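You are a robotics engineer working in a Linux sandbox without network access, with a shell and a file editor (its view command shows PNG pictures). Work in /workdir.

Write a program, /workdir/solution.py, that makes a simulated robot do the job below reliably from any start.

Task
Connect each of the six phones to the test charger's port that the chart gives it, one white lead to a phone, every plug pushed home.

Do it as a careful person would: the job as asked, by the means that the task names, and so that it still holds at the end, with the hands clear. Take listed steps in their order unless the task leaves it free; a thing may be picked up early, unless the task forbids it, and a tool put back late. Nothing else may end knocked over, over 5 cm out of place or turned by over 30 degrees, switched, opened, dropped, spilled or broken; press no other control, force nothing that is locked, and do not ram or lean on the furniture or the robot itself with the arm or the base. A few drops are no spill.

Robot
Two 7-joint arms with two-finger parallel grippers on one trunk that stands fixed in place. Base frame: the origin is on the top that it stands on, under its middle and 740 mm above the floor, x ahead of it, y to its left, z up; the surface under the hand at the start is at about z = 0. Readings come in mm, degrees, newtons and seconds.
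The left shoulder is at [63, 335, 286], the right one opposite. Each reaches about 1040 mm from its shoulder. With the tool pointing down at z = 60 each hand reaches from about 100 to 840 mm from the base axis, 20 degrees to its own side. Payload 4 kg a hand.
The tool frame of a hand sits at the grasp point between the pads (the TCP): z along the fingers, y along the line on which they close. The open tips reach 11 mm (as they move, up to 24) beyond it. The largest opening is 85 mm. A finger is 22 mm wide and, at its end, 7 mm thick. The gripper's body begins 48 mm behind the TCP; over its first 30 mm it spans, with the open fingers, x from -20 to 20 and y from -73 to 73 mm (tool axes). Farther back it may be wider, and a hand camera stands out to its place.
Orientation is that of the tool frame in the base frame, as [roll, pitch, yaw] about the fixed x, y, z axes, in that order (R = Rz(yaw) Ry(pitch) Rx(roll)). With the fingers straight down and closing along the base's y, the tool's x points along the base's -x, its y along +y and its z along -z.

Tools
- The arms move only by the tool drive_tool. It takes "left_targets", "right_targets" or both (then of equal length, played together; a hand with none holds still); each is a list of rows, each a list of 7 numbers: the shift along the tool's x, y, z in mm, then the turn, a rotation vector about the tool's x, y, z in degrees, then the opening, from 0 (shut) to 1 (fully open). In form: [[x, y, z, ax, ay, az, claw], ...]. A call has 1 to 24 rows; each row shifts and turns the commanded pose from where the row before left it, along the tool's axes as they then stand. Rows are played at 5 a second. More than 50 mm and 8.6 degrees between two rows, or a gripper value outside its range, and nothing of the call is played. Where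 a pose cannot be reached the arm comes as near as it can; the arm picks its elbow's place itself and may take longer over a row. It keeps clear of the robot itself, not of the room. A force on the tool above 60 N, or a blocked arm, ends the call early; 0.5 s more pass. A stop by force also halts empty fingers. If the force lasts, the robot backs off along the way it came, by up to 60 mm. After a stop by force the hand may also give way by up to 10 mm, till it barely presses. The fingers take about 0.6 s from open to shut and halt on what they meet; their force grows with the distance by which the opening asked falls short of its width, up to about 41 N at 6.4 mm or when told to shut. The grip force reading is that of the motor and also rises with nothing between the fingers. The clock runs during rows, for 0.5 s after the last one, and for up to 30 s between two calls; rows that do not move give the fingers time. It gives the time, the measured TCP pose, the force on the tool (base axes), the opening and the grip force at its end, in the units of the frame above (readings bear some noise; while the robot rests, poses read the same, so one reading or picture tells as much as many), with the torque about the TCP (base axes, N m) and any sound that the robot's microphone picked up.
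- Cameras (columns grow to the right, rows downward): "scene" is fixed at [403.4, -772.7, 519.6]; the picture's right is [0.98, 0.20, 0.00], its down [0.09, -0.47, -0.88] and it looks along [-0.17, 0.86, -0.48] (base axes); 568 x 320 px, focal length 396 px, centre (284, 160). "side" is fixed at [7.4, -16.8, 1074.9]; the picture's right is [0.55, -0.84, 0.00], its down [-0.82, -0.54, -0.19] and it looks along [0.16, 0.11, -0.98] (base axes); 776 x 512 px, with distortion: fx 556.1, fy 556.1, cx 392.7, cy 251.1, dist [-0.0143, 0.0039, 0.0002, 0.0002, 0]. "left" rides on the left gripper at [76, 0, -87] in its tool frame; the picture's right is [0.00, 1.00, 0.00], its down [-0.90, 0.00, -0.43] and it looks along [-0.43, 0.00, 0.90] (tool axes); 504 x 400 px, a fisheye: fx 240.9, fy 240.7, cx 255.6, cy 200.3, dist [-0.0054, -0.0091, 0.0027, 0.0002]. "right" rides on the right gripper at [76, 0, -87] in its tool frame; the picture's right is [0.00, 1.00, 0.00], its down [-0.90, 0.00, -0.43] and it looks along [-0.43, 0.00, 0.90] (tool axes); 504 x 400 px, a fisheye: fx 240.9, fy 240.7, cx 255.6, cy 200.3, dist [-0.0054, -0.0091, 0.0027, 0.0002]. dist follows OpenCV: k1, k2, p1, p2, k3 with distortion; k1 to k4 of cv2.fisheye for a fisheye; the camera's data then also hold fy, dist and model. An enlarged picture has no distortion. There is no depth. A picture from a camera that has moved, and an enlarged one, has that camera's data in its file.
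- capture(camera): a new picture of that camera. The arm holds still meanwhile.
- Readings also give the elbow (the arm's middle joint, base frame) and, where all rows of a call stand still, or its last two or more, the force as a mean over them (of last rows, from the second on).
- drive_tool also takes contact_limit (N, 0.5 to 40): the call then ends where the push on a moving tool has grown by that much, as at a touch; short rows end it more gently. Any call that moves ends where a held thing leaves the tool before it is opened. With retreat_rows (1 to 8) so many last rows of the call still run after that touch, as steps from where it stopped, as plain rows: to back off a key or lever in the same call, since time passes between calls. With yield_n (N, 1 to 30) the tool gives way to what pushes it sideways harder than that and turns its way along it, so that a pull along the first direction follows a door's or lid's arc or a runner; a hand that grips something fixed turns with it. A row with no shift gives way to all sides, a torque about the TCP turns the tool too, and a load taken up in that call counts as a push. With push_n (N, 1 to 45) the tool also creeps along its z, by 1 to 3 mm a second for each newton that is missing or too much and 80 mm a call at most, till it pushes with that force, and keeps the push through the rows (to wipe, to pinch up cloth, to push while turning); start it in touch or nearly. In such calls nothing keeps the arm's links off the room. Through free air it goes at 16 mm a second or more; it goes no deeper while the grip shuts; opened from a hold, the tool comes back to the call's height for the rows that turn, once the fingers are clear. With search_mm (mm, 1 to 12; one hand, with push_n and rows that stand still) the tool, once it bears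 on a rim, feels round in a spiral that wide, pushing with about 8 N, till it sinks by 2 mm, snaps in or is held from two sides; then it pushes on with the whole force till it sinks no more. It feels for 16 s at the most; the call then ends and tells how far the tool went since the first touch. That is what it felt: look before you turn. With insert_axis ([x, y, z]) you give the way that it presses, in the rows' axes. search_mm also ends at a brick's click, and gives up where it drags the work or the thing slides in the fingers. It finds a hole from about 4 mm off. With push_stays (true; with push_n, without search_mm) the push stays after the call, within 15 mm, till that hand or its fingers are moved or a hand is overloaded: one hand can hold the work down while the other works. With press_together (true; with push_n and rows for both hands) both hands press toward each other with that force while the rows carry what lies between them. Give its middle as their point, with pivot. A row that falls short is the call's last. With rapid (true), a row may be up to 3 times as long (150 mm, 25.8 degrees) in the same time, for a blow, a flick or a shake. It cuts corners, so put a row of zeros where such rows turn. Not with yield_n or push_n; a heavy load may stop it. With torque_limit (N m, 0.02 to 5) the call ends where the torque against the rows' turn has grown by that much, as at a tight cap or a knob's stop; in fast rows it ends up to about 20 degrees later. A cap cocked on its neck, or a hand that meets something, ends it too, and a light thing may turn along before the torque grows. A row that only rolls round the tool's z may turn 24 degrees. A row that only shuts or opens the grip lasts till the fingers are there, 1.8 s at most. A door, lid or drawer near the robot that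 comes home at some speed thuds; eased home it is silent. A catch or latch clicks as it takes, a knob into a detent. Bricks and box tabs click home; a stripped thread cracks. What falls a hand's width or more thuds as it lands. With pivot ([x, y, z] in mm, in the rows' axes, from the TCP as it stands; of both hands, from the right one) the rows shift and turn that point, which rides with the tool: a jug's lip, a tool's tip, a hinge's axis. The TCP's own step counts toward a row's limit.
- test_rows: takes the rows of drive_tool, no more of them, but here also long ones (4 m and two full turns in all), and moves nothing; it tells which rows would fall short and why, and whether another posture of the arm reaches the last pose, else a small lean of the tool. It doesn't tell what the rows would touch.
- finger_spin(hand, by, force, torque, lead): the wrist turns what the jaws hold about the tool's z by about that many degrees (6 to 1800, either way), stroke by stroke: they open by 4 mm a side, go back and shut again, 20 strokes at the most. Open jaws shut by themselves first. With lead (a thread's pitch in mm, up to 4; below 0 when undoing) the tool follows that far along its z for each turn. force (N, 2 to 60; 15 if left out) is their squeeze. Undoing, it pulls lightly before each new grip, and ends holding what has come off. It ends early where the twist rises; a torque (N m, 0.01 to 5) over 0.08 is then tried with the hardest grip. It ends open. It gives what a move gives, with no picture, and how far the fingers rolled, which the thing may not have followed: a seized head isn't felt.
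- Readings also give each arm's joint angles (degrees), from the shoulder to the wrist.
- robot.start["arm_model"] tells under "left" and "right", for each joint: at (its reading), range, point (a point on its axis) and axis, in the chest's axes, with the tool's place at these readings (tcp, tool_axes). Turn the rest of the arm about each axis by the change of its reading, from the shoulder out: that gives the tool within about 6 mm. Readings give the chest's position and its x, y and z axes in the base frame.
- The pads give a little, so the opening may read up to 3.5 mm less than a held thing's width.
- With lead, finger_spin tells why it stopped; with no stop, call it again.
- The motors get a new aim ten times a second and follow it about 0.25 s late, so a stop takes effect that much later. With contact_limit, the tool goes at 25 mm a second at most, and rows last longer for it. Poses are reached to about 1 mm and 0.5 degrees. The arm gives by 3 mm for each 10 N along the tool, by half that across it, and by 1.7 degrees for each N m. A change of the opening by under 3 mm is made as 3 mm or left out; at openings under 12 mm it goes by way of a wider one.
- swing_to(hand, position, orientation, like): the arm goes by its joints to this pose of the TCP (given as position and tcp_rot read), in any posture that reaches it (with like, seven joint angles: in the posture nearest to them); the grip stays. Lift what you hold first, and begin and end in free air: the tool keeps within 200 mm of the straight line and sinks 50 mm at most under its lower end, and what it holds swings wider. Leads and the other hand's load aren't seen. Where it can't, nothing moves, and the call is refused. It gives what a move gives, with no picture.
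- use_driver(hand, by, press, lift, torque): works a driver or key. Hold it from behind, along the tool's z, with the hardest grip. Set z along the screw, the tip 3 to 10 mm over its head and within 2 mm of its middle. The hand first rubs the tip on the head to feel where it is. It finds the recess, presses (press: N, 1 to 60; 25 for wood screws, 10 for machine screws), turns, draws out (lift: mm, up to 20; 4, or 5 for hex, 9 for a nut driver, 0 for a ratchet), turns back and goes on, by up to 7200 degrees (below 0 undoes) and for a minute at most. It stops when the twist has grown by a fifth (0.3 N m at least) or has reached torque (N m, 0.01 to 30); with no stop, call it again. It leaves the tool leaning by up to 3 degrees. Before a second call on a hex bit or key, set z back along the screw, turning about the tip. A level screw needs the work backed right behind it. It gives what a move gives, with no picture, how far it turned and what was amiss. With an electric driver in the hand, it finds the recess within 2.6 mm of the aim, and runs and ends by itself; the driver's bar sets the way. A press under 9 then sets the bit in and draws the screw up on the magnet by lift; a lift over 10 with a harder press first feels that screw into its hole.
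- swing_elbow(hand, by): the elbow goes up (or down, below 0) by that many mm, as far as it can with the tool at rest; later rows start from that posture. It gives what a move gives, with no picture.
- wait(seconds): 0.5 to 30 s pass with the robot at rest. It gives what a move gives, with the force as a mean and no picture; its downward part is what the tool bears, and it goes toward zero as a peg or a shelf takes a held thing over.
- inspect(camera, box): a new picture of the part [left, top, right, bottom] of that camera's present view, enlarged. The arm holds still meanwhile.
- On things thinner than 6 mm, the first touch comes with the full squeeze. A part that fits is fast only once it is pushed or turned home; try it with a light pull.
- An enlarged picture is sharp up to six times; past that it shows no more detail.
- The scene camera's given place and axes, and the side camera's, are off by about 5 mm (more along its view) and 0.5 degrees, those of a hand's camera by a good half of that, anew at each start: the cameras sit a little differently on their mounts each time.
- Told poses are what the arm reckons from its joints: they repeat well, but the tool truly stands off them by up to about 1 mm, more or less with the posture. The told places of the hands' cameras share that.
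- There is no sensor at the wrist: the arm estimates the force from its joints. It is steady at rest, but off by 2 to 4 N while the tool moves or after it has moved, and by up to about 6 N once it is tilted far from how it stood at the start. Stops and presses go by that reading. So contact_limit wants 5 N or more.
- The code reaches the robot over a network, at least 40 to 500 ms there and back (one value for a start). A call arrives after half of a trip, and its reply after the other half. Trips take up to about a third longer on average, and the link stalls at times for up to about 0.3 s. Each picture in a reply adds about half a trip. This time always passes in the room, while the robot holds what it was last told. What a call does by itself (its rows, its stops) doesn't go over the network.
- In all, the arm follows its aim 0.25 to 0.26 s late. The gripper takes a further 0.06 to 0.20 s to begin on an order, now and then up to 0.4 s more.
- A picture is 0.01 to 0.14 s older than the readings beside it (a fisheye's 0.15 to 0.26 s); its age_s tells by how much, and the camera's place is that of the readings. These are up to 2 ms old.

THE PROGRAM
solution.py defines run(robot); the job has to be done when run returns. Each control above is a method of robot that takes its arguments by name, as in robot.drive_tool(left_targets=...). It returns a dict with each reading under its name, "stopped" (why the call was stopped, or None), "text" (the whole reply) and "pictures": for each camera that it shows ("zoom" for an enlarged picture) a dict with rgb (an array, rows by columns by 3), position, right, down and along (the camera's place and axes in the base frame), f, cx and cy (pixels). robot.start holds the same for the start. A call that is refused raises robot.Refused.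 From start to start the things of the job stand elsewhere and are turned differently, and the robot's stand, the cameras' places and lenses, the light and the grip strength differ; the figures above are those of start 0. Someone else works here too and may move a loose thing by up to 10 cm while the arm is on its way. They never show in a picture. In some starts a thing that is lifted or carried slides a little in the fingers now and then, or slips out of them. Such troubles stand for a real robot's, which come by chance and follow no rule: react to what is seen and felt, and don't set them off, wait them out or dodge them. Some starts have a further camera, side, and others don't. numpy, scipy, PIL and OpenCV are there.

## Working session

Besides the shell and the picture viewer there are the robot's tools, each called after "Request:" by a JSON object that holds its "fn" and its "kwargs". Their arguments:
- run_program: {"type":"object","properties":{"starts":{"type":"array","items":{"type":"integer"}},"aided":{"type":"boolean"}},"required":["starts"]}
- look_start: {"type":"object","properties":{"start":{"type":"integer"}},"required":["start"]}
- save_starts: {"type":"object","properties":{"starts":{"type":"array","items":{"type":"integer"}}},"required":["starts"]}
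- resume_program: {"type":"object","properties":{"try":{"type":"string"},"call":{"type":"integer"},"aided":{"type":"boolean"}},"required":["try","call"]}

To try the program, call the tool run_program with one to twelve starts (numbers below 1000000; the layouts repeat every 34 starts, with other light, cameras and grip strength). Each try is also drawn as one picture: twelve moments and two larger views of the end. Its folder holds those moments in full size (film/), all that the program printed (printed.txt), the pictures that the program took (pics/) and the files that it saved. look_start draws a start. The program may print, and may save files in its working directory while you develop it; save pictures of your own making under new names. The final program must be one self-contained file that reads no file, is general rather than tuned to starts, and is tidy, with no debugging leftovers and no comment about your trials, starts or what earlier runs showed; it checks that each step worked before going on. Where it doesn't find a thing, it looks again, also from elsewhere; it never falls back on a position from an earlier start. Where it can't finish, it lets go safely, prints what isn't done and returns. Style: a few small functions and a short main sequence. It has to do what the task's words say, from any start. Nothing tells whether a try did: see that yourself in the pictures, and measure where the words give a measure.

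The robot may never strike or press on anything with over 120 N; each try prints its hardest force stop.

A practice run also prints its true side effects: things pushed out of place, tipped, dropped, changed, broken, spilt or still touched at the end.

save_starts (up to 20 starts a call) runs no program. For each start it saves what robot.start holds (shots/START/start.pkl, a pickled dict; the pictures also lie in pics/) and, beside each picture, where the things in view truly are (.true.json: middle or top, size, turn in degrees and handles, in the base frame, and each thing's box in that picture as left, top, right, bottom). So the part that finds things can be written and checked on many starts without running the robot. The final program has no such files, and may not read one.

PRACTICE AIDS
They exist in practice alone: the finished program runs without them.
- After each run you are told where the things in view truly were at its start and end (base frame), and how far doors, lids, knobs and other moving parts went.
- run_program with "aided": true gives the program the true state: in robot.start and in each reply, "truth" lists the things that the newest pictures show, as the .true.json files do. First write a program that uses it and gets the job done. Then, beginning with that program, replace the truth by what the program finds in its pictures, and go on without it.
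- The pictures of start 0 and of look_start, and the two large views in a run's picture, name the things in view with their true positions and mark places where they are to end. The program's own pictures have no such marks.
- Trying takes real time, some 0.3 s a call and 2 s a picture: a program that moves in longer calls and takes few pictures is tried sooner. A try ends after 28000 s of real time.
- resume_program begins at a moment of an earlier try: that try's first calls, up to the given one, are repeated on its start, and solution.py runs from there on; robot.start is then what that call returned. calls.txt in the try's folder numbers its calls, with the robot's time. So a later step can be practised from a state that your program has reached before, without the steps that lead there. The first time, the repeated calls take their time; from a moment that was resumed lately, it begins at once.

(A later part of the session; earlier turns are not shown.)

```bash
cd /workdir && cat src/50_job.py
```

```text
# ---------------------------------------------------------------- finding the way about

def calibrate(arm):
    """Corrects the place of a hand's camera, by a look at its open fingers."""
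    error, fit = camera_error(arm.look([136, 140, 376, 380]), arm.tool)
    note("calibrate", arm.side, error, fit)
    if fit > 3:
        arm.mount = shift(*error) @ arm.mount


def survey(bench):
    """Finds the phones, the charger, and which phone the chart gives each port."""
    bench.left.park()
    y = 100
    for other in (100, 0, 200, 250, 50):
        bench.right.go(pose(330, y, 300, 180, -42))
        view = bench.right.look()
        phones, phones_fit, colours = find_phones(view)
        chart_fit, chart = find_chart(view, phones)
        charger, charger_fit = find_charger(view, phones - [100, 0, 0])
        note("survey", phones, phones_fit, chart_fit, charger, charger_fit)
        middle = min(phones[1], 250)
        if abs(middle - y) < 60 and phones_fit > 1.3 and chart_fit > 0.6 and charger_fit > 1.1:
            bench.phones, bench.charger, bench.pairs = phones, charger, pair_up(chart, colours)
            return
        y = middle if abs(middle - y) >= 60 else other
    raise Trouble("the phones, the chart and the charger were not all found")


def alike(plug, other, distance, angle):
    return np.linalg.norm(plug[:2] - other[:2]) < distance and abs((plug[2] - other[2] + 180) % 360 - 180) < angle


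def lying(bench, view, reach, thing=PLUG):
    """The plugs, or the pieces of cord, on the table near the middle of a view."""
    x, y = view.position[:2]
    return find_lying(view, thing, (max(x - reach, 20), min(x + reach, bench.phones[0] + 30)), (y - reach, y + reach))


def misses(bench, plug):
    return sum(alike(plug, missed, 15, 40) for missed in bench.missed)


def looks(bench):
    """Views of the table, one after another; the first three show nearly all of it."""
    left, right, y = bench.left, bench.right, bench.phones[1]
    for arm, spot in [(left, pose(280, y + 190, 260, 0)), (right, pose(230, min(y + 190, 260), 220, 90)),
                      (right, pose(230, y - 190, 220, -90)), (right, pose(260, min(y, 200), 260, 0)),
                      (right, pose(330, -150, 260, -90, 10)), (left, pose(300, y + 130, 260, -90, -25))]:
        arm.other.park()
        arm.go(spot)
        arm.set_claw(1)
        yield arm.look()


# ---------------------------------------------------------------- taking a lead from the table

# A style of grip: what speaks against it; how far ahead of the plug's middle it lies; how the hand is turned and tilted.
Style = namedtuple("Style", "penalty side ahead flip tilt skew", defaults=(0, 0, 0))
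LIFTING = [Style(0, RIGHT, 14), Style(250, LEFT, -12), Style(250, LEFT, -12, 180)]
REGAINING = [Style(0, LEFT, -12, flip) for flip in (0, 180)]
DRAGGING = [Style(900 + 3 * abs(tilt) + 2 * abs(skew), side, 0, flip, tilt, skew)
            for side in (LEFT, RIGHT) for flip, tilt, skew in grid([0, 180], [0, 20, -20, 35, -35], [0, 35, -35])]


def twins(plugs):
    """The leads that lie folded in a U: pairs of plugs side by side, first the left one as their tips point."""
    return [(plug, other) for plug in plugs for other in plugs
            if alike(np.r_[plug[:2] - 42 * turn("Z", plug[2])[:2, 1], plug[2]], other, 8, 12)]


def leg(plug):
    """Points from a folded lead's plug back to its bend."""
    return plug[:2] - np.arange(-20, 186, 5)[:, None] * turn("Z", plug[2])[:2, 0]


def penalty(bench, plug, plugs):
    """What speaks against taking a lead by this plug now.

    Leads on the left and near the charger come first, since finished cords will arch over them.  A lead whose bend
    lies across another lead would carry that one along.  And a finished cord bows to the left, away from the free
    sockets, if the phone gets the left plug of the two.
    """
    def crossed(points):
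        return np.exp(-(cdist(points, others).min(initial=np.inf) / 10) ** 2)

    pairs = twins(plugs)
    own = next((pair for pair in pairs if any(plug is end for end in pair)), [plug])
    x, y, _ = np.mean(own, 0) - bench.charger
    cost = 1500 * misses(bench, plug) - 5 * x - 4000 * (y > 0)
    if len(own) == 1:
        return cost + 700
    others = np.reshape([leg(end) for pair in pairs if pair is not own for end in pair], (-1, 2))
    bend = np.linspace(leg(own[0])[-6:], leg(own[1])[-6:], 9).reshape(-1, 2)
    return cost + 3000 * crossed(bend) + 700 * crossed(leg(plug)) + 150 * (plug is own[1])


def pick_path(plug, style):
    """Down to a plug and up the same way; a lead that is lifted goes on till it hangs clear of the table."""
    grip = (shift(*plug[:2]) @ pose(0, 0, 0, plug[2] + 180) @ shift(-style.ahead)
            @ turn("ZY", style.flip + style.skew, style.tilt) @ shift(11 * np.sign(style.tilt), 0, -24.3))
    inward = np.clip([LANE, SHOULDER[style.side][1] * 0.4 + 115] - grip[:2, 3], -120, 120)
    top = within_reach(style.side, shift(*inward, 380) @ grip) if style in LIFTING else above(grip, 140)
    return [top, above(grip, 100), grip, above(grip, 100), top]


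def cheapest(bench, plugs, penalties, styles):
    """The plug and the style with the lowest penalties, counting also how little room they leave the arm."""
    planners = {side: arm.planner(alone=True) for side, arm in bench.arms.items()}
    ways = [(cost + style.penalty, plug, style) for plug, cost in zip(plugs, penalties) for style in styles]
    best, lowest = None, np.inf
    for cost, plug, style in sorted(ways, key=lambda way: way[0]):
        if cost < lowest:
            cost += min(planners[style.side].starts(pick_path(plug, style))[1], default=np.inf)
            best, lowest = ((plug, style), cost) if cost < lowest else (best, lowest)
    return best


def reach(arm, place, style, thing=PLUG):
    """Sets the open fingers round a thing on the table, and returns where it lies.

    The fingers land where the table is bare, and slide up to it.
    """
    arm.bench.missed.append(place)
    path = pick_path(place, style)
    arm.other.park()
    arm.set_claw(AJAR)
    arm.go(*path)
    arm.drive(path[1], above(path[2], 60))
    view = arm.look()
    near = [other for other in lying(arm.bench, view, 150, thing) if alike(other, place, 15 if thing is PLUG else 25, 25)]
    note("pick", place, near, tuple(style), *([run_up(view, near[0], style.ahead)] if near else []))
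    if not near:
        arm.drive(*path[3:])
        raise Trouble("it no longer lies there")
    landing = grip = pick_path(near[0], style)[2]
    if style in LIFTING:
        arm.claw, landing = 0.26, shift(*run_up(view, near[0], style.ahead)) @ grip
    arm.drive(above(landing, 15))
    arm.drive(landing, grip, stride=8)
    return near[0]


def pick(arm, plug, style):
    """Takes a plug from the table, and lifts its lead, or else drags it to where it can be lifted."""
    plug = reach(arm, plug, style)
    arm.grasp(flat=True)
    arm.grip = np.linalg.solve(pick_path(plug, style)[2], shift(*plug[:2], 4) @ turn("ZYZ", plug[2], 90, 180))
    arm.bench.missed.pop()
    if style in DRAGGING:
        return drag(arm, plug, 50)
    arm.drive(*pick_path(plug, style)[3:], stride=25)


def drag(arm, place, least):
    """Pulls what the fingers hold over the table, by some length at least, to where it can be lifted; and lets go."""
    ways = [way for way in grid(range(-150, 151, 50), range(-150, 151, 50), [0])
            if np.linalg.norm(way) >= least and place[0] + way[0] < arm.bench.charger[0] - 70
            and arm.can_drive(shift(*way) @ arm.tool, above(shift(*way) @ arm.tool, 100))]
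    best = cheapest(arm.bench, [place + way for way in ways], [np.linalg.norm(way) / 4 for way in ways], LIFTING)
    note("drag", best)
    if best:
        down = shift(*best[0] - place) @ arm.tool
        arm.drive(above(arm.tool, 8), above(down, 8), above(down, 1), stride=20)
    else:
        arm.bench.missed.append(place)
    arm.set_claw(AJAR)
    arm.drive(above(arm.tool, 100))


def spread(bench, views, plugs):
    """Pulls a lead aside by its cord, to part plugs that lie too close together to be seen or taken."""
    seen = [lying(bench, view, 300, CORD) for view in views]
    cords = [cord for first, second in combinations(seen, 2) for cord in first
             if any(alike(cord, other, 15, 20) for other in second)]
    penalties = [1500 * misses(bench, cord) + 5 * sum(np.linalg.norm(cord[:2] - plug[:2]) for plug in plugs) for cord in cords]
    best = cheapest(bench, cords, penalties, DRAGGING)
    if not best:
        raise Trouble("no lead was found within reach")
    arm = bench.arms[best[1].side]
    cord = reach(arm, *best, CORD)
    arm.set_claw(0)
    note("closed on cord", arm.read("opening"))
    drag(arm, cord, 120)


def take_lead(bench, port, tries):
    """Leaves a lead hanging from a hand by one plug, or at least lays one out better."""
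    views, plugs, best = [], [], None
    for view in looks(bench):
        views.append(view)
        plugs += [new for new in lying(bench, view, 300) if not any(alike(new, old, 12, 25) for old in plugs)]
        if len(views) >= 3:
            best = cheapest(bench, plugs, [penalty(bench, plug, plugs) for plug in plugs], LIFTING + DRAGGING)
        if best and not misses(bench, best[0]):
            break
    note("plugs", len(views), [plug.round() for plug in plugs])
    bench.lying = plugs
    if not best or misses(bench, best[0]) and tries % 2 == 0:
        return spread(bench, views, best[:1] if best else [])
    pick(bench.arms[best[1].side], *best)


def regain_second_plug(bench, port, tries):
    """The left hand picks up a lead's second plug, which has fallen to the table."""
    left, spot = bench.left, catch_spot(bench, port)[:3, 3]
    bench.right.park()
    left.set_claw(1)
    left.go(pose(LANE, spot[1] + (0, 80, -80)[tries % 3], 300, 0))
    plugs = lying(bench, left.look(), 250)
    plugs = [plug for plug in plugs if np.linalg.norm(plug[:2] - bench.phone(port)[:2, 3]) < 350
             and not any(alike(plug, old, 15, 25) for old in bench.lying)]
    note("regain", plugs)
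    best = cheapest(bench, plugs, [1000 * misses(bench, plug) + np.linalg.norm(plug[:2] - spot[:2]) for plug in plugs], REGAINING)
    if not best:
        raise Trouble("the second plug was not found within reach")
    pick(left, *best)


def put_down(bench, port=None, tries=0):
    """Lays what the hands hold on the table, drawing it out along the lane."""
    for arm in (bench.right, bench.left):
        if arm.holds:
            x, y, z = arm.tool[:3, 3]
            over = shift(LANE - 30 - x) @ arm.tool
            downs = [shift(0, slant * (z - height) * np.sign(100 - y), height - z) @ over
                     for height, slant in grid([50, 100, 150], [0.7, 0.3])]
            arm.drive(*next(([over, down] for down in downs if arm.can_drive(over, down)), []), stride=25)
            arm.let_go(70)


# ---------------------------------------------------------------- from hand to hand

ACROSS = shift(14, 0, 17) @ turn("YZ", -90, 180)  # a plug in the right hand, which holds it across its front
BEHIND = 23  # how far behind a plug's middle the left hand takes it
SEATED = 12  # how high a plug's middle stands over its socket when it is home
FINGERS = [196, 160, 316, 280]  # the part of a hand camera's picture that shows what lies between the fingers
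GIVING = pose(LANE, 160, 455, 90, 60) @ shift(-14, 0, -20)  # where the right hand offers a lead's first plug
FIRST_SIDE, SECOND_SIDE = (1, -1, 0), (-1, 1, 0)  # where the left hand best has its camera as it takes each plug


def seated(socket, yaw):
    """The pose in which the left hand has a plug home in a socket."""
    return socket @ pose(0, 0, SEATED + BEHIND, yaw)


def catch_spot(bench, port):
    """Where a lead's second plug hangs to be caught, and waits while the first is plugged in."""
    return shift(LANE, min(bench.phone(port)[1, 3], bench.port(port)[1, 3]) - 40, 125) @ pose(0, 0, 0, 0)


def catching(plug):
    """The right hand's pose on a hanging plug; it comes from the right."""
    return plug @ turn("Z", 90) @ np.linalg.inv(ACROSS)


def hanging(bench, port, yaw):
    """The left hand's pose in which its lead hangs down to be caught."""
    return within_reach(LEFT, catch_spot(bench, port) @ turn("Z", -yaw) @ shift(40, 0, -345))


def overlap(hand, plug):
    """How far a hand's fingertips reach beyond a plug's middle, toward its tip."""
    return (grid([-11, 11], [-14, 14], [24], [1]) @ np.linalg.solve(plug, hand).T)[:, 2].max()


def askew(arm):
    """Whether the left hand holds its plug too badly to push it home."""
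    x, _, depth = arm.grip[:3, 3]
    return abs(x) > 4.5 or depth > BEHIND + 5 or abs(arm.grip[0, 2]) > 0.18 or abs(arm.read("opening") - WIDE) > 0.9


def take_over(bench, side, *then):
    """The left hand takes the right hand's plug from behind, across its width; the cord slips in between its fingers."""
    def approach(offsets):
        offsets = np.maximum(offsets, [-99, -99, -99, -99, -8, -180])  # the cameras must not meet
        hand = facing(moved(frame, offsets), side) @ shift(z=-BEHIND)
        hand = hand @ shift(z=min(2 - overlap(hand, frame), 0))
        path = [hand @ shift(x, 0, z) for x, z in ((25, -70), (25, -20), (12, -6), (0, 0))]
        left.go(path[0], hand, *then)
        return path

    left, right = bench.left, bench.right
    frame, twist, doubt = right.tool @ ACROSS, 90 * (right.read("opening") < THICK + 2.5), 0 if right.across else 90
    left.set_claw(AJAR)
    approach([0, 0, 0, 0, 0, twist])
    offsets, fit = locate_plug([left.look(FINGERS), right.look(FINGERS)], frame, (11, 1.5, 12, 2, 40, doubt), twist)
    note("held by right", right.read("opening"), offsets, fit)
    if fit < 0.42:
        offsets = [0, 0, 0, 0, 0, twist]
    left.drive(*approach(offsets)[1:], stride=20)
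    left.grasp()
    plug = np.linalg.solve(left.tool, moved(frame, offsets))
    left.grip = shift(plug[0, 3], 0, plug[2, 3]) @ turn("Y", np.degrees(np.arcsin(plug[0, 2])))
    right.set_claw(AJAR)


def pass_first_plug(bench, port, tries):
    if not np.allclose(bench.right.tool, GIVING, atol=10):
        bench.left.park()
        bench.right.go(GIVING, GIVING @ shift(z=-90))
    take_over(bench, FIRST_SIDE)
    bench.right.let_go(90)


def pass_second_plug(bench, port, tries):
    home = seated(bench.port(port), 180)
    take_over(bench, SECOND_SIDE, above(home, 70), home, within_reach(LEFT, above(home, 200)))
    bench.right.let_go(180)


def pass_back(bench, port, tries):
    """The right hand takes the left hand's plug crosswise, so that it can hand it over straight."""
    left, right, tethered = bench.left, bench.right, bench.plugged[port]
    if right.holds:
        left.go(shift(-60, 0, 60) @ seated(bench.phone(port), 0), near=ANY)
        left.go(hanging(bench, port, 0), near=ANY)
        right.let_go(180)
    level = catching(catch_spot(bench, port)) if tethered else pose(LANE, 140, 360, 90, 60)
    if abs(left.grip[0, 2]) > 0.9:  # picked up from the table
        take, side = above(level, 0 if tethered else 40) @ turn("Z", -90), (0, 0, 1)
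    else:
        take, side = level, SECOND_SIDE if tethered else FIRST_SIDE
    plug = facing(take @ ACROSS @ turn("Z", 90), side)
    hold = plug @ np.linalg.inv(left.grip)
    if not tethered:
        right.park()
    left.go(hold, hold @ shift(z=-70), near=ANY if tethered else 0)
    right.set_claw(AJAR)
    right.go(take @ shift(z=-110), take, *[level] * tethered)
    right.drive(take @ shift(z=-60))
    offsets, fit = locate_plug([left.look(FINGERS), right.look(FINGERS)], plug, (8, 1.5, 10, 2, 20, 0))
    note("held by left", offsets, fit)
    seen = moved(plug, offsets) if fit > 0.42 else plug
    take = shift(*seen[:3, 3] - plug[:3, 3]) @ take @ shift(-np.clip(overlap(hold, seen) + 1, 0, 7))
    right.drive(take @ shift(z=-40), take, stride=20)
    right.grasp()
    left.let_go(70)
    if tethered:
        left.drive(above(left.tool, 60))
        right.drive(level)


def sight_hanging(bench, port, yaw, again=False):
    """Lets the lead hang from the left hand before the right one; returns how its lower plug lies off the catch spot."""
    left, right, spot = bench.left, bench.right, catch_spot(bench, port)
    home, grip = seated(bench.phone(port), 0), catching(spot)
    viewpoints = [grip @ shift(45, 60, -60), grip @ shift(10, 0, -55)]
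    if again:
        right.drive(right.tool @ shift(z=-60))
    else:
        right.go(pose(LANE + 60, min(spot[1, 3], 160) - 200, 260, 90, 90), *viewpoints, grip, grip @ shift(z=-180))
    left.go(hanging(bench, port, yaw), shift(-60, 0, 60) @ home, above(home, 30), home, near=ANY if again else 90)
    right.claw, views = 1, []
    for viewpoint, settling in zip(viewpoints, (4, 0.5)):
        right.drive(viewpoint)
        bench.call("wait", seconds=settling)
        views.append(right.look([156, 120, 356, 320]))
    offsets, fit = locate_plug(views, spot, (22, 35, 18, 15, 15, 90), count=20000, held=False)
    if fit < 0.6 or abs(offsets[3:5]).max() > 14:
        offsets, fit = locate_plug(views, spot, (35, 45, 40, 70, 70, 90), count=150000, held=False)
    note("hanging at", offsets, fit)
    if fit < 0.5:
        right.drive(right.tool @ shift(z=-60))
        raise Trouble("the hanging plug was not seen")
    return offsets


def catch_second_plug(bench, port, tries):
    """The right hand takes the hanging plug across its thickness; the left hand untwists it for that."""
    right, spot, yaw = bench.right, catch_spot(bench, port), (0, 60, -60)[tries % 3]
    offsets = sight_hanging(bench, port, yaw)
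    if abs(offsets[5]) > 35:
        offsets = sight_hanging(bench, port, np.clip((yaw + offsets[5] + 90) % 180 - 90, -70, 70), again=True)
    upright = catching(moved(spot, [*offsets[:3], 0, 0, 0]))
    grip = catching(moved(spot, [*offsets[:3], *np.clip(offsets[3:5], [-35, -45], [0, 45]), 0]))
    if not right.can_drive(grip @ shift(z=-45), grip, upright):
        grip = upright
    right.claw = AJAR
    right.drive(grip @ shift(z=-45), grip, stride=20)
    right.grasp()
    right.drive(upright)


# ---------------------------------------------------------------- plugging in

SIGHT = [214, 178, 298, 262]  # the part of the left camera's picture that shows a held plug and its socket
CLEAR = 290  # a height of the hand at which its fingers are over the finished cords


def touch(arm, home):
    """Lowers the plug till it bears on something; returns how high over home the hand then is."""
    arm.drive(above(home, TIP - 6), contact_limit=6, may_stop=True)
    return arm.tool[2, 3] - home[2, 3]


def aim(arm, socket, yaw):
    """The pose that puts the held plug home: from a look at both, a touch beside the socket, and a close look."""
    def home(y=0):
        return socket @ pose(0, y, SEATED, yaw) @ np.linalg.inv(arm.grip)

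    def measure(longer):
        arm.grip = find_held(view, tool, shift(z=longer) @ arm.grip)
        if askew(arm):
            raise Trouble("the plug sits askew in the fingers")

    arm.drive(above(seated(socket, yaw), 30))
    view, tool = arm.look(SIGHT), arm.tool
    seen, fit = find_socket(view, socket, 12)
    note("socket", seen[:3, 3], fit)
    socket, span = (seen, 4) if fit > 0.6 else (socket, 12)
    measure(0)
    arm.drive(above(home(-15), TIP + 8))
    measure(touch(arm, home(-15)) - TIP)
    arm.drive(above(arm.tool, 2), above(home(12), TIP + 2), stride=10)  # brushes cords aside
    arm.drive(above(home(), TIP + 2) @ shift(-4.5), stride=10)
    socket, fit = find_socket(arm.look(SIGHT), socket, span)
    note("close", socket[:3, 3] - seen[:3, 3], fit)
    if fit <= 0.6:
        raise Trouble("the socket was not seen")
    return home()


def push_home(arm, home):
    """Sets the plug on its socket and pushes ever harder till it snaps in; less hard if its tip is not in the mouth."""
    snaps = arm.bench.sounds.count("snap")
    arm.drive(above(home, TIP + 2), stride=10)
    arm.drive(above(home, TIP + 2))
    height = touch(arm, home)
    note("touch", (np.linalg.inv(home) @ arm.tool)[:3, 3])
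    for force in (14, 20, 26, 32, 38):
        arm.drive(*[above(home, height)] * 4, push_n=force, may_stop=True)
        note("pushed", force, (np.linalg.inv(home) @ arm.tool)[:3, 3])
        if arm.bench.sounds.count("snap") > snaps:
            return
        *aside, height = arm.tool[:3, 3] - home[:3, 3]
        if force >= 20 and height > TIP - 1.2 or np.linalg.norm(aside) > 3:
            break
    snap(arm)
    raise Trouble("the plug did not go home")


def withdraw(arm, home):
    """Takes the open hand gently up from a plug.  If the cord hangs on its knuckle, it slips out from under it."""
    for back in (0, 90, 50):
        low = shift(-back, -back, 50) @ home @ turn("Z", min(back, 45))
        path = [above(home, 50), low, within_reach(LEFT, above(low, CLEAR - low[2, 3]))]
        if not back or arm.can_drive(*path):
            arm.drive(path[0])
            if not arm.drive(*path[1:], stride=3, contact_limit=6, may_stop=True):
                return
            note("caught", arm.tool[:3, 3], arm.read("contact_force"))
    raise Trouble("the cord has caught on the left hand")


def plug_in(bench, port, socket, yaw):
    """Pushes the left hand's plug home, and lets go of it."""
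    left = bench.left
    try:
        home = aim(left, socket, yaw)
        push_home(left, home)
    except Trouble:
        left.drive(above(left.tool, 25))
        raise
    bench.plugged[port] += 1
    left.set_claw(AJAR)
    withdraw(left, home)


def plug_phone(bench, port, tries):
    bench.left.drive(shift(-60, 0, 60) @ seated(bench.phone(port), 0))
    plug_in(bench, port, bench.phone(port), 0)


def plug_charger(bench, port, tries):
    left = bench.left
    left.drive(above(seated(bench.port(port), 180), 70))
    charger, fit = find_charger(left.look(), bench.charger)
    note("charger", charger, fit)
    if fit > 1.2 and not alike(charger, bench.charger, 12, 5):
        bench.charger = charger
        left.drive(above(seated(bench.port(port), 180), 70))
    plug_in(bench, port, bench.port(port), 180)
    overview(bench)


# ---------------------------------------------------------------- the job

def next_step(bench, port, history):
    """The step that follows from what the hands hold; another way is taken after three failures in a row."""
    def stuck(step):
        return history[-3:] == [step] * 3

    left, right, plugged = bench.left.holds, bench.right.holds, bench.plugged[port]
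    if left:
        step = plug_charger if plugged else plug_phone if right else catch_second_plug
        return put_down if stuck(pass_back) else pass_back if askew(bench.left) or stuck(step) else step
    if right:
        step = pass_second_plug if plugged else pass_first_plug
        return put_down if stuck(step) else step
    return regain_second_plug if plugged else take_lead


def recover(bench):
    """After a failed step: opens the empty hands, and backs them off the table and the other hand."""
    bench.call("wait", seconds=1)
    for arm in (bench.left, bench.right):
        if not arm.holds:
            arm.set_claw(AJAR)
            if min(arm.tool[2, 3], np.linalg.norm(arm.tool[:3, 3] - arm.other.tool[:3, 3])) < 60:
                arm.let_go(70)


def connect(bench, port):
    history = []
    while bench.plugged[port] < 2:
        if len(history) == 30:
            raise Trouble("too many steps failed")
        step = next_step(bench, port, history)
        note("---", port + 1, step.__name__)
        try:
            step(bench, port, history.count(step))
        except (Trouble, bench.robot.Refused) as trouble:
            print(f"Port {port + 1}: {trouble}")
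            note("TROUBLE", port + 1, step.__name__, trouble)
            recover(bench)
        history.append(step)


def clear(bench):
    """Puts down what the hands still hold, and takes them away."""
    for step in (lambda: put_down(bench), bench.left.park, bench.right.park):
        with suppress(Trouble, bench.robot.Refused):
            step()


def run(robot):
    bench = Bench(robot)
    try:
        calibrate(bench.left)
        calibrate(bench.right)
        survey(bench)
        note(save_state(bench, 0))
        for port in sorted(range(6), key=lambda port: -catch_spot(bench, port)[1, 3]):
            connect(bench, port)
    except (Trouble, robot.Refused) as trouble:
        print(f"Giving up: {trouble}")
        note("GIVING UP", trouble)
    clear(bench)
    unfinished = [port + 1 for port in range(6) if bench.plugged[port] < 2]
    print(f"Not connected: ports {unfinished}" if unfinished else "All twelve plugs snapped home.")
    if "pop" in bench.sounds:
        print("A plug was heard to come out again, and has not been put back.")
    note("FINISHED", bench.plugged, bench.sounds.count("pop"))
```

Request:
{"fn": "run_program", "kwargs": {"starts": [19,22,12,13,26,27,28,29,30,31,32,33], "aided": true}}

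```text
start 19: the program ran to its end; ended at 2309 s after 876 calls; force stops 0; side effects: none; picture: runs/026_start19/film.png
truly, at the start (base frame, mm): white charging lead middle [241.0, 167.0, 3.0]; charging lead plug middle [276.0, 61.0, 4.0], turned 30.0 degrees; charging lead plug middle [312.0, 84.0, 4.0], turned 27.0 degrees; white charging lead middle [262.0, 209.0, 4.0]; charging lead plug middle [180.0, 138.0, 4.0], turned -37.0 degrees; charging lead plug middle [211.0, 109.0, 4.0], turned -38.0 degrees; white charging lead middle [301.0, 272.0, 3.0]; charging lead plug middle [308.0, 161.0, 4.0], turned 12.0 degrees; charging lead plug middle [344.0, 173.0, 4.0], turned 14.0 degrees; white charging lead middle [227.0, -264.0, 3.0]; charging lead plug middle [171.0, -165.0, 4.0], turned 23.0 degrees; charging lead plug middle [211.0, -160.0, 4.0], turned 26.0 degrees; white charging lead middle [230.0, -191.0, 14.0]; charging lead plug middle [213.0, -85.0, 7.0], turned -145.0 degrees; charging lead plug middle [255.0, -86.0, 7.0], turned 124.0 degrees; white charging lead middle [436.0, -316.0, 2.0]
truly, at the end (base frame, mm): white charging lead middle [430.0, 59.0, 107.0]; charging lead plug middle [390.0, -29.0, 51.0], turned -87.0 degrees; charging lead plug middle [468.0, 36.0, 159.0], turned 90.0 degrees; white charging lead middle [403.0, 166.0, 110.0]; charging lead plug middle [389.0, 56.0, 51.0], turned -87.0 degrees; charging lead plug middle [467.0, 195.0, 159.0], turned 90.0 degrees; white charging lead middle [414.0, 164.0, 148.0]; charging lead plug middle [389.0, 99.0, 52.0], turned -87.0 degrees; charging lead plug middle [467.0, 114.0, 159.0], turned 88.0 degrees; white charging lead middle [437.0, -176.0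, 123.0]; charging lead plug middle [392.0, -113.0, 51.0], turned 90.0 degrees; charging lead plug middle [469.0, -125.0, 159.0], turned -87.0 degrees; white charging lead middle [448.0, 36.0, 115.0]; charging lead plug middle [389.0, 13.0, 51.0], turned -89.0 degrees; charging lead plug middle [467.0, -44.0, 159.0], turned -90.0 degrees; white charging lead middle [444.0, -133.0, 110.0]

start 22: the program ran to its end; ended at 1339 s after 561 calls; force stops 0; side effects: none; picture: runs/026_start22/film.png
truly, at the start (base frame, mm): white charging lead middle [122.0, 441.0, 2.0]; charging lead plug middle [147.0, 333.0, 4.0], turned 24.0 degrees; charging lead plug middle [185.0, 350.0, 4.0], turned 24.0 degrees; white charging lead middle [199.0, 422.0, 2.0]; charging lead plug middle [237.0, 319.0, 4.0], turned 32.0 degrees; charging lead plug middle [273.0, 341.0, 4.0], turned 32.0 degrees; white charging lead middle [357.0, 488.0, 2.0]; charging lead plug middle [369.0, 378.0, 4.0], turned 18.0 degrees; charging lead plug middle [409.0, 391.0, 4.0], turned 18.0 degrees; white charging lead middle [231.0, -91.0, 2.0]; charging lead plug middle [196.0, 13.0, 4.0], turned 8.0 degrees; charging lead plug middle [238.0, 19.0, 4.0], turned 8.0 degrees; white charging lead middle [263.0, -4.0, 2.0]; charging lead plug middle [211.0, 94.0, 4.0], turned -19.0 degrees; charging lead plug middle [250.0, 80.0, 4.0], turned -19.0 degrees; white charging lead middle [356.0, -112.0, 2.0]
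truly, at the end (base frame, mm): white charging lead middle [383.0, 356.0, 118.0]; charging lead plug middle [354.0, 241.0, 51.0], turned -77.0 degrees; charging lead plug middle [467.0, 395.0, 159.0], turned 89.0 degrees; white charging lead middle [443.0, 147.0, 148.0]; charging lead plug middle [467.0, 235.0, 160.0], turned 93.0 degrees; charging lead plug middle [370.0, 158.0, 51.0], turned -80.0 degrees; white charging lead middle [414.0, 257.0, 145.0]; charging lead plug middle [467.0, 315.0, 159.0], turned 93.0 degrees; charging lead plug middle [347.0, 282.0, 51.0], turned -78.0 degrees; white charging lead middle [424.0, 137.0, 137.0]; charging lead plug middle [467.0, 75.0, 159.0], turned -93.0 degrees; charging lead plug middle [386.0, 75.0, 52.0], turned 101.0 degrees; white charging lead middle [430.0, 94.0, 150.0]; charging lead plug middle [467.0, -5.0, 159.0], turned -91.0 degrees; charging lead plug middle [378.0, 117.0, 51.0], turned 102.0 degrees; white charging lead middle [425.0, 234.0, 140.0]

start 12: the program ran to its end; ended at 1508 s after 591 calls; force stops 0; side effects: none; picture: runs/026_start12/film.png
truly, at the start (base frame, mm): white charging lead middle [295.0, 197.0, 2.0]; charging lead plug middle [230.0, 109.0, 4.0], turned -25.0 degrees; charging lead plug middle [267.0, 90.0, 4.0], turned -25.0 degrees; white charging lead middle [297.0, 330.0, 3.0]; charging lead plug middle [265.0, 223.0, 4.0], turned -4.0 degrees; charging lead plug middle [310.0, 221.0, 4.0], turned -7.0 degrees; white charging lead middle [434.0, 319.0, 2.0]; charging lead plug middle [385.0, 220.0, 4.0], turned -15.0 degrees; charging lead plug middle [426.0, 210.0, 4.0], turned -15.0 degrees; white charging lead middle [263.0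, -186.0, 3.0]; charging lead plug middle [220.0, -85.0, 4.0], turned 12.0 degrees; charging lead plug middle [261.0, -76.0, 4.0], turned 12.0 degrees; white charging lead middle [253.0, -329.0, 2.0]; charging lead plug middle [285.0, -223.0, 4.0], turned -28.0 degrees; charging lead plug middle [322.0, -243.0, 4.0], turned -28.0 degrees; white charging lead middle [354.0, -339.0, 2.0]
truly, at the end (base frame, mm): white charging lead middle [434.0, -36.0, 128.0]; charging lead plug middle [469.0, 35.0, 159.0], turned 93.0 degrees; charging lead plug middle [373.0, -10.0, 51.0], turned -78.0 degrees; white charging lead middle [423.0, 96.0, 166.0]; charging lead plug middle [467.0, 195.0, 159.0], turned 93.0 degrees; charging lead plug middle [354.0, 71.0, 51.0], turned -79.0 degrees; white charging lead middle [423.0, 67.0, 112.0]; charging lead plug middle [467.0, 115.0, 159.0], turned 93.0 degrees; charging lead plug middle [345.0, 112.0, 51.0], turned -79.0 degrees; white charging lead middle [438.0, -123.0, 99.0]; charging lead plug middle [467.0, -205.0, 159.0], turned -91.0 degrees; charging lead plug middle [382.0, -51.0, 51.0], turned 102.0 degrees; white charging lead middle [438.0, -157.0, 114.0]; charging lead plug middle [392.0, -92.0, 51.0], turned 102.0 degrees; charging lead plug middle [469.0, -125.0, 159.0], turned -87.0 degrees; white charging lead middle [424.0, 41.0, 130.0]

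start 13: the program ran to its end; ended at 3844 s after 1242 calls; force stops 0; side effects: none; picture: runs/026_start13/film.png
truly, at the start (base frame, mm): white charging lead middle [222.0, 432.0, 2.0]; charging lead plug middle [187.0, 327.0, 4.0], turned -7.0 degrees; charging lead plug middle [229.0, 322.0, 4.0], turned -7.0 degrees; white charging lead middle [360.0, 512.0, 3.0]; charging lead plug middle [287.0, 429.0, 4.0], turned -30.0 degrees; charging lead plug middle [323.0, 409.0, 4.0], turned -29.0 degrees; white charging lead middle [419.0, 540.0, 3.0]; charging lead plug middle [381.0, 438.0, 4.0], turned -11.0 degrees; charging lead plug middle [414.0, 430.0, 4.0], turned -12.0 degrees; white charging lead middle [140.0, -121.0, 2.0]; charging lead plug middle [188.0, -22.0, 4.0], turned -37.0 degrees; charging lead plug middle [222.0, -47.0, 4.0], turned -37.0 degrees; white charging lead middle [265.0, -7.0, 3.0]; charging lead plug middle [201.0, 84.0, 4.0], turned 24.0 degrees; charging lead plug middle [240.0, 100.0, 4.0], turned 24.0 degrees; white charging lead middle [308.0, -107.0, 2.0]
truly, at the end (base frame, mm): white charging lead middle [359.0, 348.0, 134.0]; charging lead plug middle [361.0, 243.0, 51.0], turned 99.0 degrees; charging lead plug middle [467.0, 396.0, 160.0], turned 90.0 degrees; white charging lead middle [411.0, 357.0, 119.0]; charging lead plug middle [352.0, 283.0, 51.0], turned -77.0 degrees; charging lead plug middle [467.0, 315.0, 159.0], turned 88.0 degrees; white charging lead middle [303.0, 288.0, 15.0]; charging lead plug middle [360.0, 379.0, 7.0], turned -18.0 degrees; charging lead plug middle [367.0, 371.0, 8.0], turned -138.0 degrees; white charging lead middle [428.0, 236.0, 139.0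]; charging lead plug middle [467.0, 155.0, 159.0], turned -93.0 degrees; charging lead plug middle [370.0, 201.0, 51.0], turned 102.0 degrees; white charging lead middle [436.0, 135.0, 119.0]; charging lead plug middle [395.0, 78.0, 51.0], turned -78.0 degrees; charging lead plug middle [466.0, 75.0, 159.0], turned 88.0 degrees; white charging lead middle [446.0, 152.0, 160.0]

start 26: the program ran to its end; ended at 1321 s after 592 calls; force stops 0; side effects: none; picture: runs/026_start26/film.png
truly, at the start (base frame, mm): white charging lead middle [255.0, 316.0, 5.0]; charging lead plug middle [181.0, 237.0, 4.0], turned -32.0 degrees; charging lead plug middle [216.0, 214.0, 4.0], turned -32.0 degrees; white charging lead middle [241.0, 400.0, 2.0]; charging lead plug middle [273.0, 295.0, 4.0], turned 28.0 degrees; charging lead plug middle [310.0, 315.0, 4.0], turned 28.0 degrees; white charging lead middle [401.0, 429.0, 2.0]; charging lead plug middle [374.0, 322.0, 4.0], turned -3.0 degrees; charging lead plug middle [416.0, 320.0, 4.0], turned -3.0 degrees; white charging lead middle [133.0, -174.0, 2.0]; charging lead plug middle [148.0, -65.0, 4.0], turned -19.0 degrees; charging lead plug middle [188.0, -79.0, 4.0], turned -19.0 degrees; white charging lead middle [298.0, -228.0, 3.0]; charging lead plug middle [275.0, -123.0, 4.0], turned 5.0 degrees; charging lead plug middle [312.0, -117.0, 4.0], turned -3.0 degrees; white charging lead middle [346.0, -240.0, 3.0]
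truly, at the end (base frame, mm): white charging lead middle [399.0, 150.0, 108.0]; charging lead plug middle [388.0, 68.0, 51.0], turned -84.0 degrees; charging lead plug middle [467.0, 135.0, 159.0], turned 88.0 degrees; white charging lead middle [397.0, 263.0, 113.0]; charging lead plug middle [379.0, 153.0, 52.0], turned -82.0 degrees; charging lead plug middle [466.0, 295.0, 160.0], turned 88.0 degrees; white charging lead middle [428.0, 151.0, 141.0]; charging lead plug middle [467.0, 215.0, 159.0], turned 93.0 degrees; charging lead plug middle [374.0, 197.0, 52.0], turned -84.0 degrees; white charging lead middle [408.0, -72.0, 110.0]; charging lead plug middle [392.0, 27.0, 51.0], turned 95.0 degrees; charging lead plug middle [467.0, -105.0, 159.0], turned -89.0 degrees; white charging lead middle [434.0, 141.0, 146.0]; charging lead plug middle [467.0, 55.0, 159.0], turned -93.0 degrees; charging lead plug middle [383.0, 111.0, 51.0], turned 97.0 degrees; white charging lead middle [437.0, 43.0, 132.0]

start 27: the program ran to its end; ended at 1407 s after 566 calls; force stops 0; side effects: none; picture: runs/026_start27/film.png
truly, at the start (base frame, mm): white charging lead middle [216.0, 221.0, 3.0]; charging lead plug middle [149.0, 139.0, 4.0], turned -33.0 degrees; charging lead plug middle [184.0, 116.0, 4.0], turned -33.0 degrees; white charging lead middle [244.0, 301.0, 2.0]; charging lead plug middle [224.0, 192.0, 4.0], turned 1.0 degrees; charging lead plug middle [266.0, 193.0, 4.0], turned 1.0 degrees; white charging lead middle [309.0, 319.0, 2.0]; charging lead plug middle [299.0, 210.0, 4.0], turned 6.0 degrees; charging lead plug middle [341.0, 214.0, 4.0], turned 6.0 degrees; white charging lead middle [272.0, -206.0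, 2.0]; charging lead plug middle [238.0, -101.0, 4.0], turned 7.0 degrees; charging lead plug middle [280.0, -96.0, 4.0], turned 7.0 degrees; white charging lead middle [333.0, -337.0, 3.0]; charging lead plug middle [279.0, -241.0, 4.0], turned 18.0 degrees; charging lead plug middle [320.0, -227.0, 4.0], turned 18.0 degrees; white charging lead middle [408.0, -346.0, 9.0]
truly, at the end (base frame, mm): white charging lead middle [407.0, 53.0, 102.0]; charging lead plug middle [382.0, -23.0, 51.0], turned -98.0 degrees; charging lead plug middle [467.0, 35.0, 159.0], turned 88.0 degrees; white charging lead middle [407.0, 167.0, 111.0]; charging lead plug middle [395.0, 61.0, 52.0], turned -96.0 degrees; charging lead plug middle [467.0, 195.0, 159.0], turned 89.0 degrees; white charging lead middle [436.0, 168.0, 125.0]; charging lead plug middle [401.0, 102.0, 51.0], turned -96.0 degrees; charging lead plug middle [468.0, 115.0, 159.0], turned 87.0 degrees; white charging lead middle [438.0, -124.0, 113.0]; charging lead plug middle [467.0, -205.0, 159.0], turned -92.0 degrees; charging lead plug middle [376.0, -64.0, 51.0], turned 82.0 degrees; white charging lead middle [424.0, -171.0, 121.0]; charging lead plug middle [370.0, -106.0, 51.0], turned 82.0 degrees; charging lead plug middle [467.0, -125.0, 159.0], turned -87.0 degrees; white charging lead middle [433.0, 41.0, 135.0]

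start 28: the program ran to its end; ended at 1400 s after 610 calls; force stops 0; side effects: none; picture: runs/026_start28/film.png
truly, at the start (base frame, mm): white charging lead middle [330.0, 308.0, 5.0]; charging lead plug middle [272.0, 215.0, 4.0], turned -14.0 degrees; charging lead plug middle [313.0, 205.0, 4.0], turned -14.0 degrees; white charging lead middle [195.0, 354.0, 2.0]; charging lead plug middle [149.0, 254.0, 4.0], turned -14.0 degrees; charging lead plug middle [190.0, 244.0, 4.0], turned -14.0 degrees; white charging lead middle [303.0, 382.0, 2.0]; charging lead plug middle [329.0, 275.0, 4.0], turned 25.0 degrees; charging lead plug middle [367.0, 292.0, 4.0], turned 25.0 degrees; white charging lead middle [131.0, -188.0, 2.0]; charging lead plug middle [184.0, -91.0, 4.0], turned -40.0 degrees; charging lead plug middle [216.0, -118.0, 4.0], turned -39.0 degrees; white charging lead middle [252.0, -95.0, 2.0]; charging lead plug middle [197.0, 1.0, 4.0], turned 19.0 degrees; charging lead plug middle [237.0, 14.0, 4.0], turned 19.0 degrees; white charging lead middle [306.0, -195.0, 2.0]
truly, at the end (base frame, mm): white charging lead middle [432.0, 47.0, 129.0]; charging lead plug middle [467.0, 135.0, 159.0], turned 93.0 degrees; charging lead plug middle [380.0, 77.0, 51.0], turned -87.0 degrees; white charging lead middle [428.0, 193.0, 173.0]; charging lead plug middle [467.0, 295.0, 159.0], turned 93.0 degrees; charging lead plug middle [377.0, 160.0, 51.0], turned -89.0 degrees; white charging lead middle [422.0, 267.0, 125.0]; charging lead plug middle [376.0, 202.0, 51.0], turned -85.0 degrees; charging lead plug middle [467.0, 215.0, 159.0], turned 87.0 degrees; white charging lead middle [433.0, 45.0, 130.0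]; charging lead plug middle [467.0, -24.0, 159.0], turned -93.0 degrees; charging lead plug middle [382.0, -8.0, 51.0], turned 93.0 degrees; white charging lead middle [422.0, 3.0, 141.0]; charging lead plug middle [467.0, -105.0, 159.0], turned -93.0 degrees; charging lead plug middle [381.0, 34.0, 51.0], turned 93.0 degrees; white charging lead middle [407.0, 31.0, 103.0]

start 29: the program ran to its end; ended at 1420 s after 669 calls; force stops 0; side effects: none; picture: runs/026_start29/film.png
truly, at the start (base frame, mm): white charging lead middle [108.0, 198.0, 2.0]; charging lead plug middle [117.0, 89.0, 4.0], turned 16.0 degrees; charging lead plug middle [158.0, 100.0, 4.0], turned 16.0 degrees; white charging lead middle [277.0, 158.0, 2.0]; charging lead plug middle [227.0, 60.0, 4.0], turned -16.0 degrees; charging lead plug middle [267.0, 49.0, 4.0], turned -16.0 degrees; white charging lead middle [412.0, 297.0, 2.0]; charging lead plug middle [358.0, 201.0, 4.0], turned -18.0 degrees; charging lead plug middle [398.0, 188.0, 4.0], turned -18.0 degrees; white charging lead middle [171.0, -221.0, 5.0]; charging lead plug middle [86.0, -151.0, 4.0], turned 36.0 degrees; charging lead plug middle [120.0, -126.0, 4.0], turned 36.0 degrees; white charging lead middle [185.0, -290.0, 2.0]; charging lead plug middle [165.0, -182.0, 4.0], turned -1.0 degrees; charging lead plug middle [207.0, -182.0, 4.0], turned -1.0 degrees; white charging lead middle [324.0, -296.0, 2.0]
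truly, at the end (base frame, mm): white charging lead middle [387.0, 64.0, 132.0]; charging lead plug middle [352.0, -18.0, 51.0], turned -89.0 degrees; charging lead plug middle [467.0, 35.0, 159.0], turned 88.0 degrees; white charging lead middle [424.0, 95.0, 165.0]; charging lead plug middle [467.0, 195.0, 159.0], turned 93.0 degrees; charging lead plug middle [353.0, 66.0, 51.0], turned -91.0 degrees; white charging lead middle [413.0, 169.0, 126.0]; charging lead plug middle [353.0, 108.0, 51.0], turned -90.0 degrees; charging lead plug middle [467.0, 115.0, 159.0], turned 87.0 degrees; white charging lead middle [393.0, -169.0, 116.0]; charging lead plug middle [353.0, -60.0, 51.0], turned 89.0 degrees; charging lead plug middle [467.0, -205.0, 159.0], turned -89.0 degrees; white charging lead middle [423.0, -59.0, 117.0]; charging lead plug middle [467.0, -125.0, 159.0], turned -91.0 degrees; charging lead plug middle [352.0, -102.0, 51.0], turned 90.0 degrees; white charging lead middle [421.0, 40.0, 130.0]

start 30: the program ran to its end; ended at 1547 s after 621 calls; force stops 0; side effects: none; picture: runs/026_start30/film.png
truly, at the start (base frame, mm): white charging lead middle [125.0, 452.0, 2.0]; charging lead plug middle [145.0, 344.0, 4.0], turned 22.0 degrees; charging lead plug middle [184.0, 360.0, 4.0], turned 22.0 degrees; white charging lead middle [257.0, 379.0, 3.0]; charging lead plug middle [199.0, 284.0, 4.0], turned 6.0 degrees; charging lead plug middle [241.0, 288.0, 4.0], turned 6.0 degrees; white charging lead middle [317.0, 525.0, 2.0]; charging lead plug middle [304.0, 416.0, 4.0], turned 4.0 degrees; charging lead plug middle [346.0, 419.0, 4.0], turned 4.0 degrees; white charging lead middle [212.0, -66.0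, 2.0]; charging lead plug middle [191.0, 44.0, 4.0], turned 1.0 degrees; charging lead plug middle [233.0, 41.0, 4.0], turned -1.0 degrees; white charging lead middle [267.0, -143.0, 9.0]; charging lead plug middle [275.0, -33.0, 4.0], turned -18.0 degrees; charging lead plug middle [323.0, -47.0, 4.0], turned -22.0 degrees; white charging lead middle [416.0, -108.0, 2.0]
truly, at the end (base frame, mm): white charging lead middle [383.0, 252.0, 130.0]; charging lead plug middle [358.0, 166.0, 51.0], turned -79.0 degrees; charging lead plug middle [467.0, 235.0, 159.0], turned 87.0 degrees; white charging lead middle [416.0, 357.0, 122.0]; charging lead plug middle [339.0, 292.0, 51.0], turned -80.0 degrees; charging lead plug middle [467.0, 315.0, 159.0], turned 88.0 degrees; white charging lead middle [384.0, 366.0, 118.0]; charging lead plug middle [345.0, 250.0, 51.0], turned -81.0 degrees; charging lead plug middle [467.0, 395.0, 159.0], turned 91.0 degrees; white charging lead middle [429.0, 97.0, 133.0]; charging lead plug middle [467.0, -5.0, 159.0], turned -92.0 degrees; charging lead plug middle [365.0, 125.0, 51.0], turned 99.0 degrees; white charging lead middle [428.0, 25.0, 122.0]; charging lead plug middle [371.0, 84.0, 51.0], turned 99.0 degrees; charging lead plug middle [467.0, 75.0, 159.0], turned -88.0 degrees; white charging lead middle [421.0, 236.0, 131.0]

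start 31: the program ran to its end; ended at 1629 s after 625 calls; force stops 0; side effects: none; picture: runs/026_start31/film.png
truly, at the start (base frame, mm): white charging lead middle [149.0, 166.0, 2.0]; charging lead plug middle [143.0, 56.0, 4.0], turned 8.0 degrees; charging lead plug middle [184.0, 61.0, 4.0], turned 8.0 degrees; white charging lead middle [214.0, 212.0, 2.0]; charging lead plug middle [238.0, 105.0, 4.0], turned 24.0 degrees; charging lead plug middle [277.0, 122.0, 4.0], turned 24.0 degrees; white charging lead middle [410.0, 323.0, 2.0]; charging lead plug middle [344.0, 235.0, 4.0], turned -26.0 degrees; charging lead plug middle [382.0, 217.0, 4.0], turned -26.0 degrees; white charging lead middle [148.0, -236.0, 2.0]; charging lead plug middle [95.0, -139.0, 4.0], turned 18.0 degrees; charging lead plug middle [135.0, -126.0, 4.0], turned 18.0 degrees; white charging lead middle [282.0, -233.0, 2.0]; charging lead plug middle [202.0, -156.0, 4.0], turned 36.0 degrees; charging lead plug middle [237.0, -133.0, 4.0], turned 34.0 degrees; white charging lead middle [391.0, -327.0, 2.0]
truly, at the end (base frame, mm): white charging lead middle [401.0, 59.0, 123.0]; charging lead plug middle [383.0, -25.0, 51.0], turned -86.0 degrees; charging lead plug middle [467.0, 35.0, 159.0], turned 89.0 degrees; white charging lead middle [437.0, 93.0, 169.0]; charging lead plug middle [467.0, 195.0, 159.0], turned 93.0 degrees; charging lead plug middle [379.0, 58.0, 51.0], turned -86.0 degrees; white charging lead middle [422.0, 167.0, 124.0]; charging lead plug middle [377.0, 100.0, 51.0], turned -85.0 degrees; charging lead plug middle [467.0, 115.0, 159.0], turned 87.0 degrees; white charging lead middle [148.0, -236.0, 2.0];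 charging lead plug middle [95.0, -139.0, 4.0], turned 18.0 degrees; charging lead plug middle [135.0, -126.0, 4.0], turned 18.0 degrees; white charging lead middle [273.0, -239.0, 2.0]; charging lead plug middle [202.0, -157.0, 4.0], turned 32.0 degrees; charging lead plug middle [242.0, -130.0, 4.0], turned 22.0 degrees; white charging lead middle [316.0, 36.0, 48.0]

start 32: the program ran to its end; ended at 1421 s after 586 calls; force stops 0; side effects: none; picture: runs/026_start32/film.png
truly, at the start (base frame, mm): white charging lead middle [95.0, 166.0, 2.0]; charging lead plug middle [141.0, 65.0, 4.0], turned 35.0 degrees; charging lead plug middle [175.0, 90.0, 4.0], turned 35.0 degrees; white charging lead middle [242.0, 218.0, 2.0]; charging lead plug middle [231.0, 109.0, 4.0], turned 6.0 degrees; charging lead plug middle [273.0, 113.0, 4.0], turned 6.0 degrees; white charging lead middle [320.0, 288.0, 2.0]; charging lead plug middle [313.0, 178.0, 4.0], turned 8.0 degrees; charging lead plug middle [355.0, 184.0, 4.0], turned 8.0 degrees; white charging lead middle [220.0, -318.0, 2.0]; charging lead plug middle [207.0, -208.0, 4.0], turned -4.0 degrees; charging lead plug middle [249.0, -211.0, 4.0], turned -4.0 degrees; white charging lead middle [204.0, -216.0, 3.0]; charging lead plug middle [165.0, -113.0, 4.0], turned 10.0 degrees; charging lead plug middle [206.0, -105.0, 4.0], turned 10.0 degrees; white charging lead middle [366.0, -332.0, 2.0]
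truly, at the end (base frame, mm): white charging lead middle [400.0, 52.0, 110.0]; charging lead plug middle [370.0, -33.0, 51.0], turned -97.0 degrees; charging lead plug middle [467.0, 35.0, 159.0], turned 88.0 degrees; white charging lead middle [438.0, 91.0, 169.0]; charging lead plug middle [467.0, 196.0, 159.0], turned 93.0 degrees; charging lead plug middle [381.0, 50.0, 51.0], turned -98.0 degrees; white charging lead middle [427.0, 161.0, 120.0]; charging lead plug middle [386.0, 92.0, 51.0], turned -95.0 degrees; charging lead plug middle [467.0, 115.0, 159.0], turned 87.0 degrees; white charging lead middle [389.0, -170.0, 121.0]; charging lead plug middle [365.0, -75.0, 51.0], turned 83.0 degrees; charging lead plug middle [467.0, -205.0, 159.0], turned -88.0 degrees; white charging lead middle [423.0, -62.0, 129.0]; charging lead plug middle [467.0, -125.0, 159.0], turned -93.0 degrees; charging lead plug middle [359.0, -117.0, 51.0], turned 83.0 degrees; white charging lead middle [427.0, 24.0, 124.0]

start 33: the program ran to its end; ended at 1507 s after 596 calls; force stops 0; side effects: none; picture: runs/026_start33/film.png
truly, at the start (base frame, mm): white charging lead middle [194.0, 292.0, 2.0]; charging lead plug middle [120.0, 211.0, 4.0], turned -31.0 degrees; charging lead plug middle [156.0, 189.0, 4.0], turned -31.0 degrees; white charging lead middle [302.0, 345.0, 2.0]; charging lead plug middle [224.0, 271.0, 4.0], turned -34.0 degrees; charging lead plug middle [255.0, 242.0, 4.0], turned -34.0 degrees; white charging lead middle [385.0, 354.0, 2.0]; charging lead plug middle [336.0, 254.0, 4.0], turned -15.0 degrees; charging lead plug middle [376.0, 247.0, 4.0], turned -13.0 degrees; white charging lead middle [224.0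, -184.0, 3.0]; charging lead plug middle [188.0, -79.0, 4.0], turned 9.0 degrees; charging lead plug middle [230.0, -74.0, 4.0], turned 8.0 degrees; white charging lead middle [213.0, -259.0, 3.0]; charging lead plug middle [180.0, -153.0, 4.0], turned 5.0 degrees; charging lead plug middle [221.0, -150.0, 4.0], turned 5.0 degrees; white charging lead middle [260.0, -244.0, 4.0]
truly, at the end (base frame, mm): white charging lead middle [356.0, 118.0, 105.0]; charging lead plug middle [330.0, 45.0, 51.0], turned -93.0 degrees; charging lead plug middle [417.0, 85.0, 159.0], turned 88.0 degrees; white charging lead middle [390.0, 149.0, 170.0]; charging lead plug middle [417.0, 245.0, 159.0], turned 93.0 degrees; charging lead plug middle [334.0, 130.0, 51.0], turned -94.0 degrees; white charging lead middle [381.0, 109.0, 124.0]; charging lead plug middle [417.0, 165.0, 159.0], turned 93.0 degrees; charging lead plug middle [336.0, 172.0, 51.0], turned -96.0 degrees; white charging lead middle [388.0, -65.0, 113.0]; charging lead plug middle [417.0, -155.0, 159.0], turned -92.0 degrees; charging lead plug middle [328.0, 4.0, 51.0], turned 86.0 degrees; white charging lead middle [387.0, 89.0, 112.0]; charging lead plug middle [417.0, 5.0, 159.0], turned -92.0 degrees; charging lead plug middle [332.0, 88.0, 51.0], turned 89.0 degrees; white charging lead middle [374.0, -110.0, 115.0]
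```

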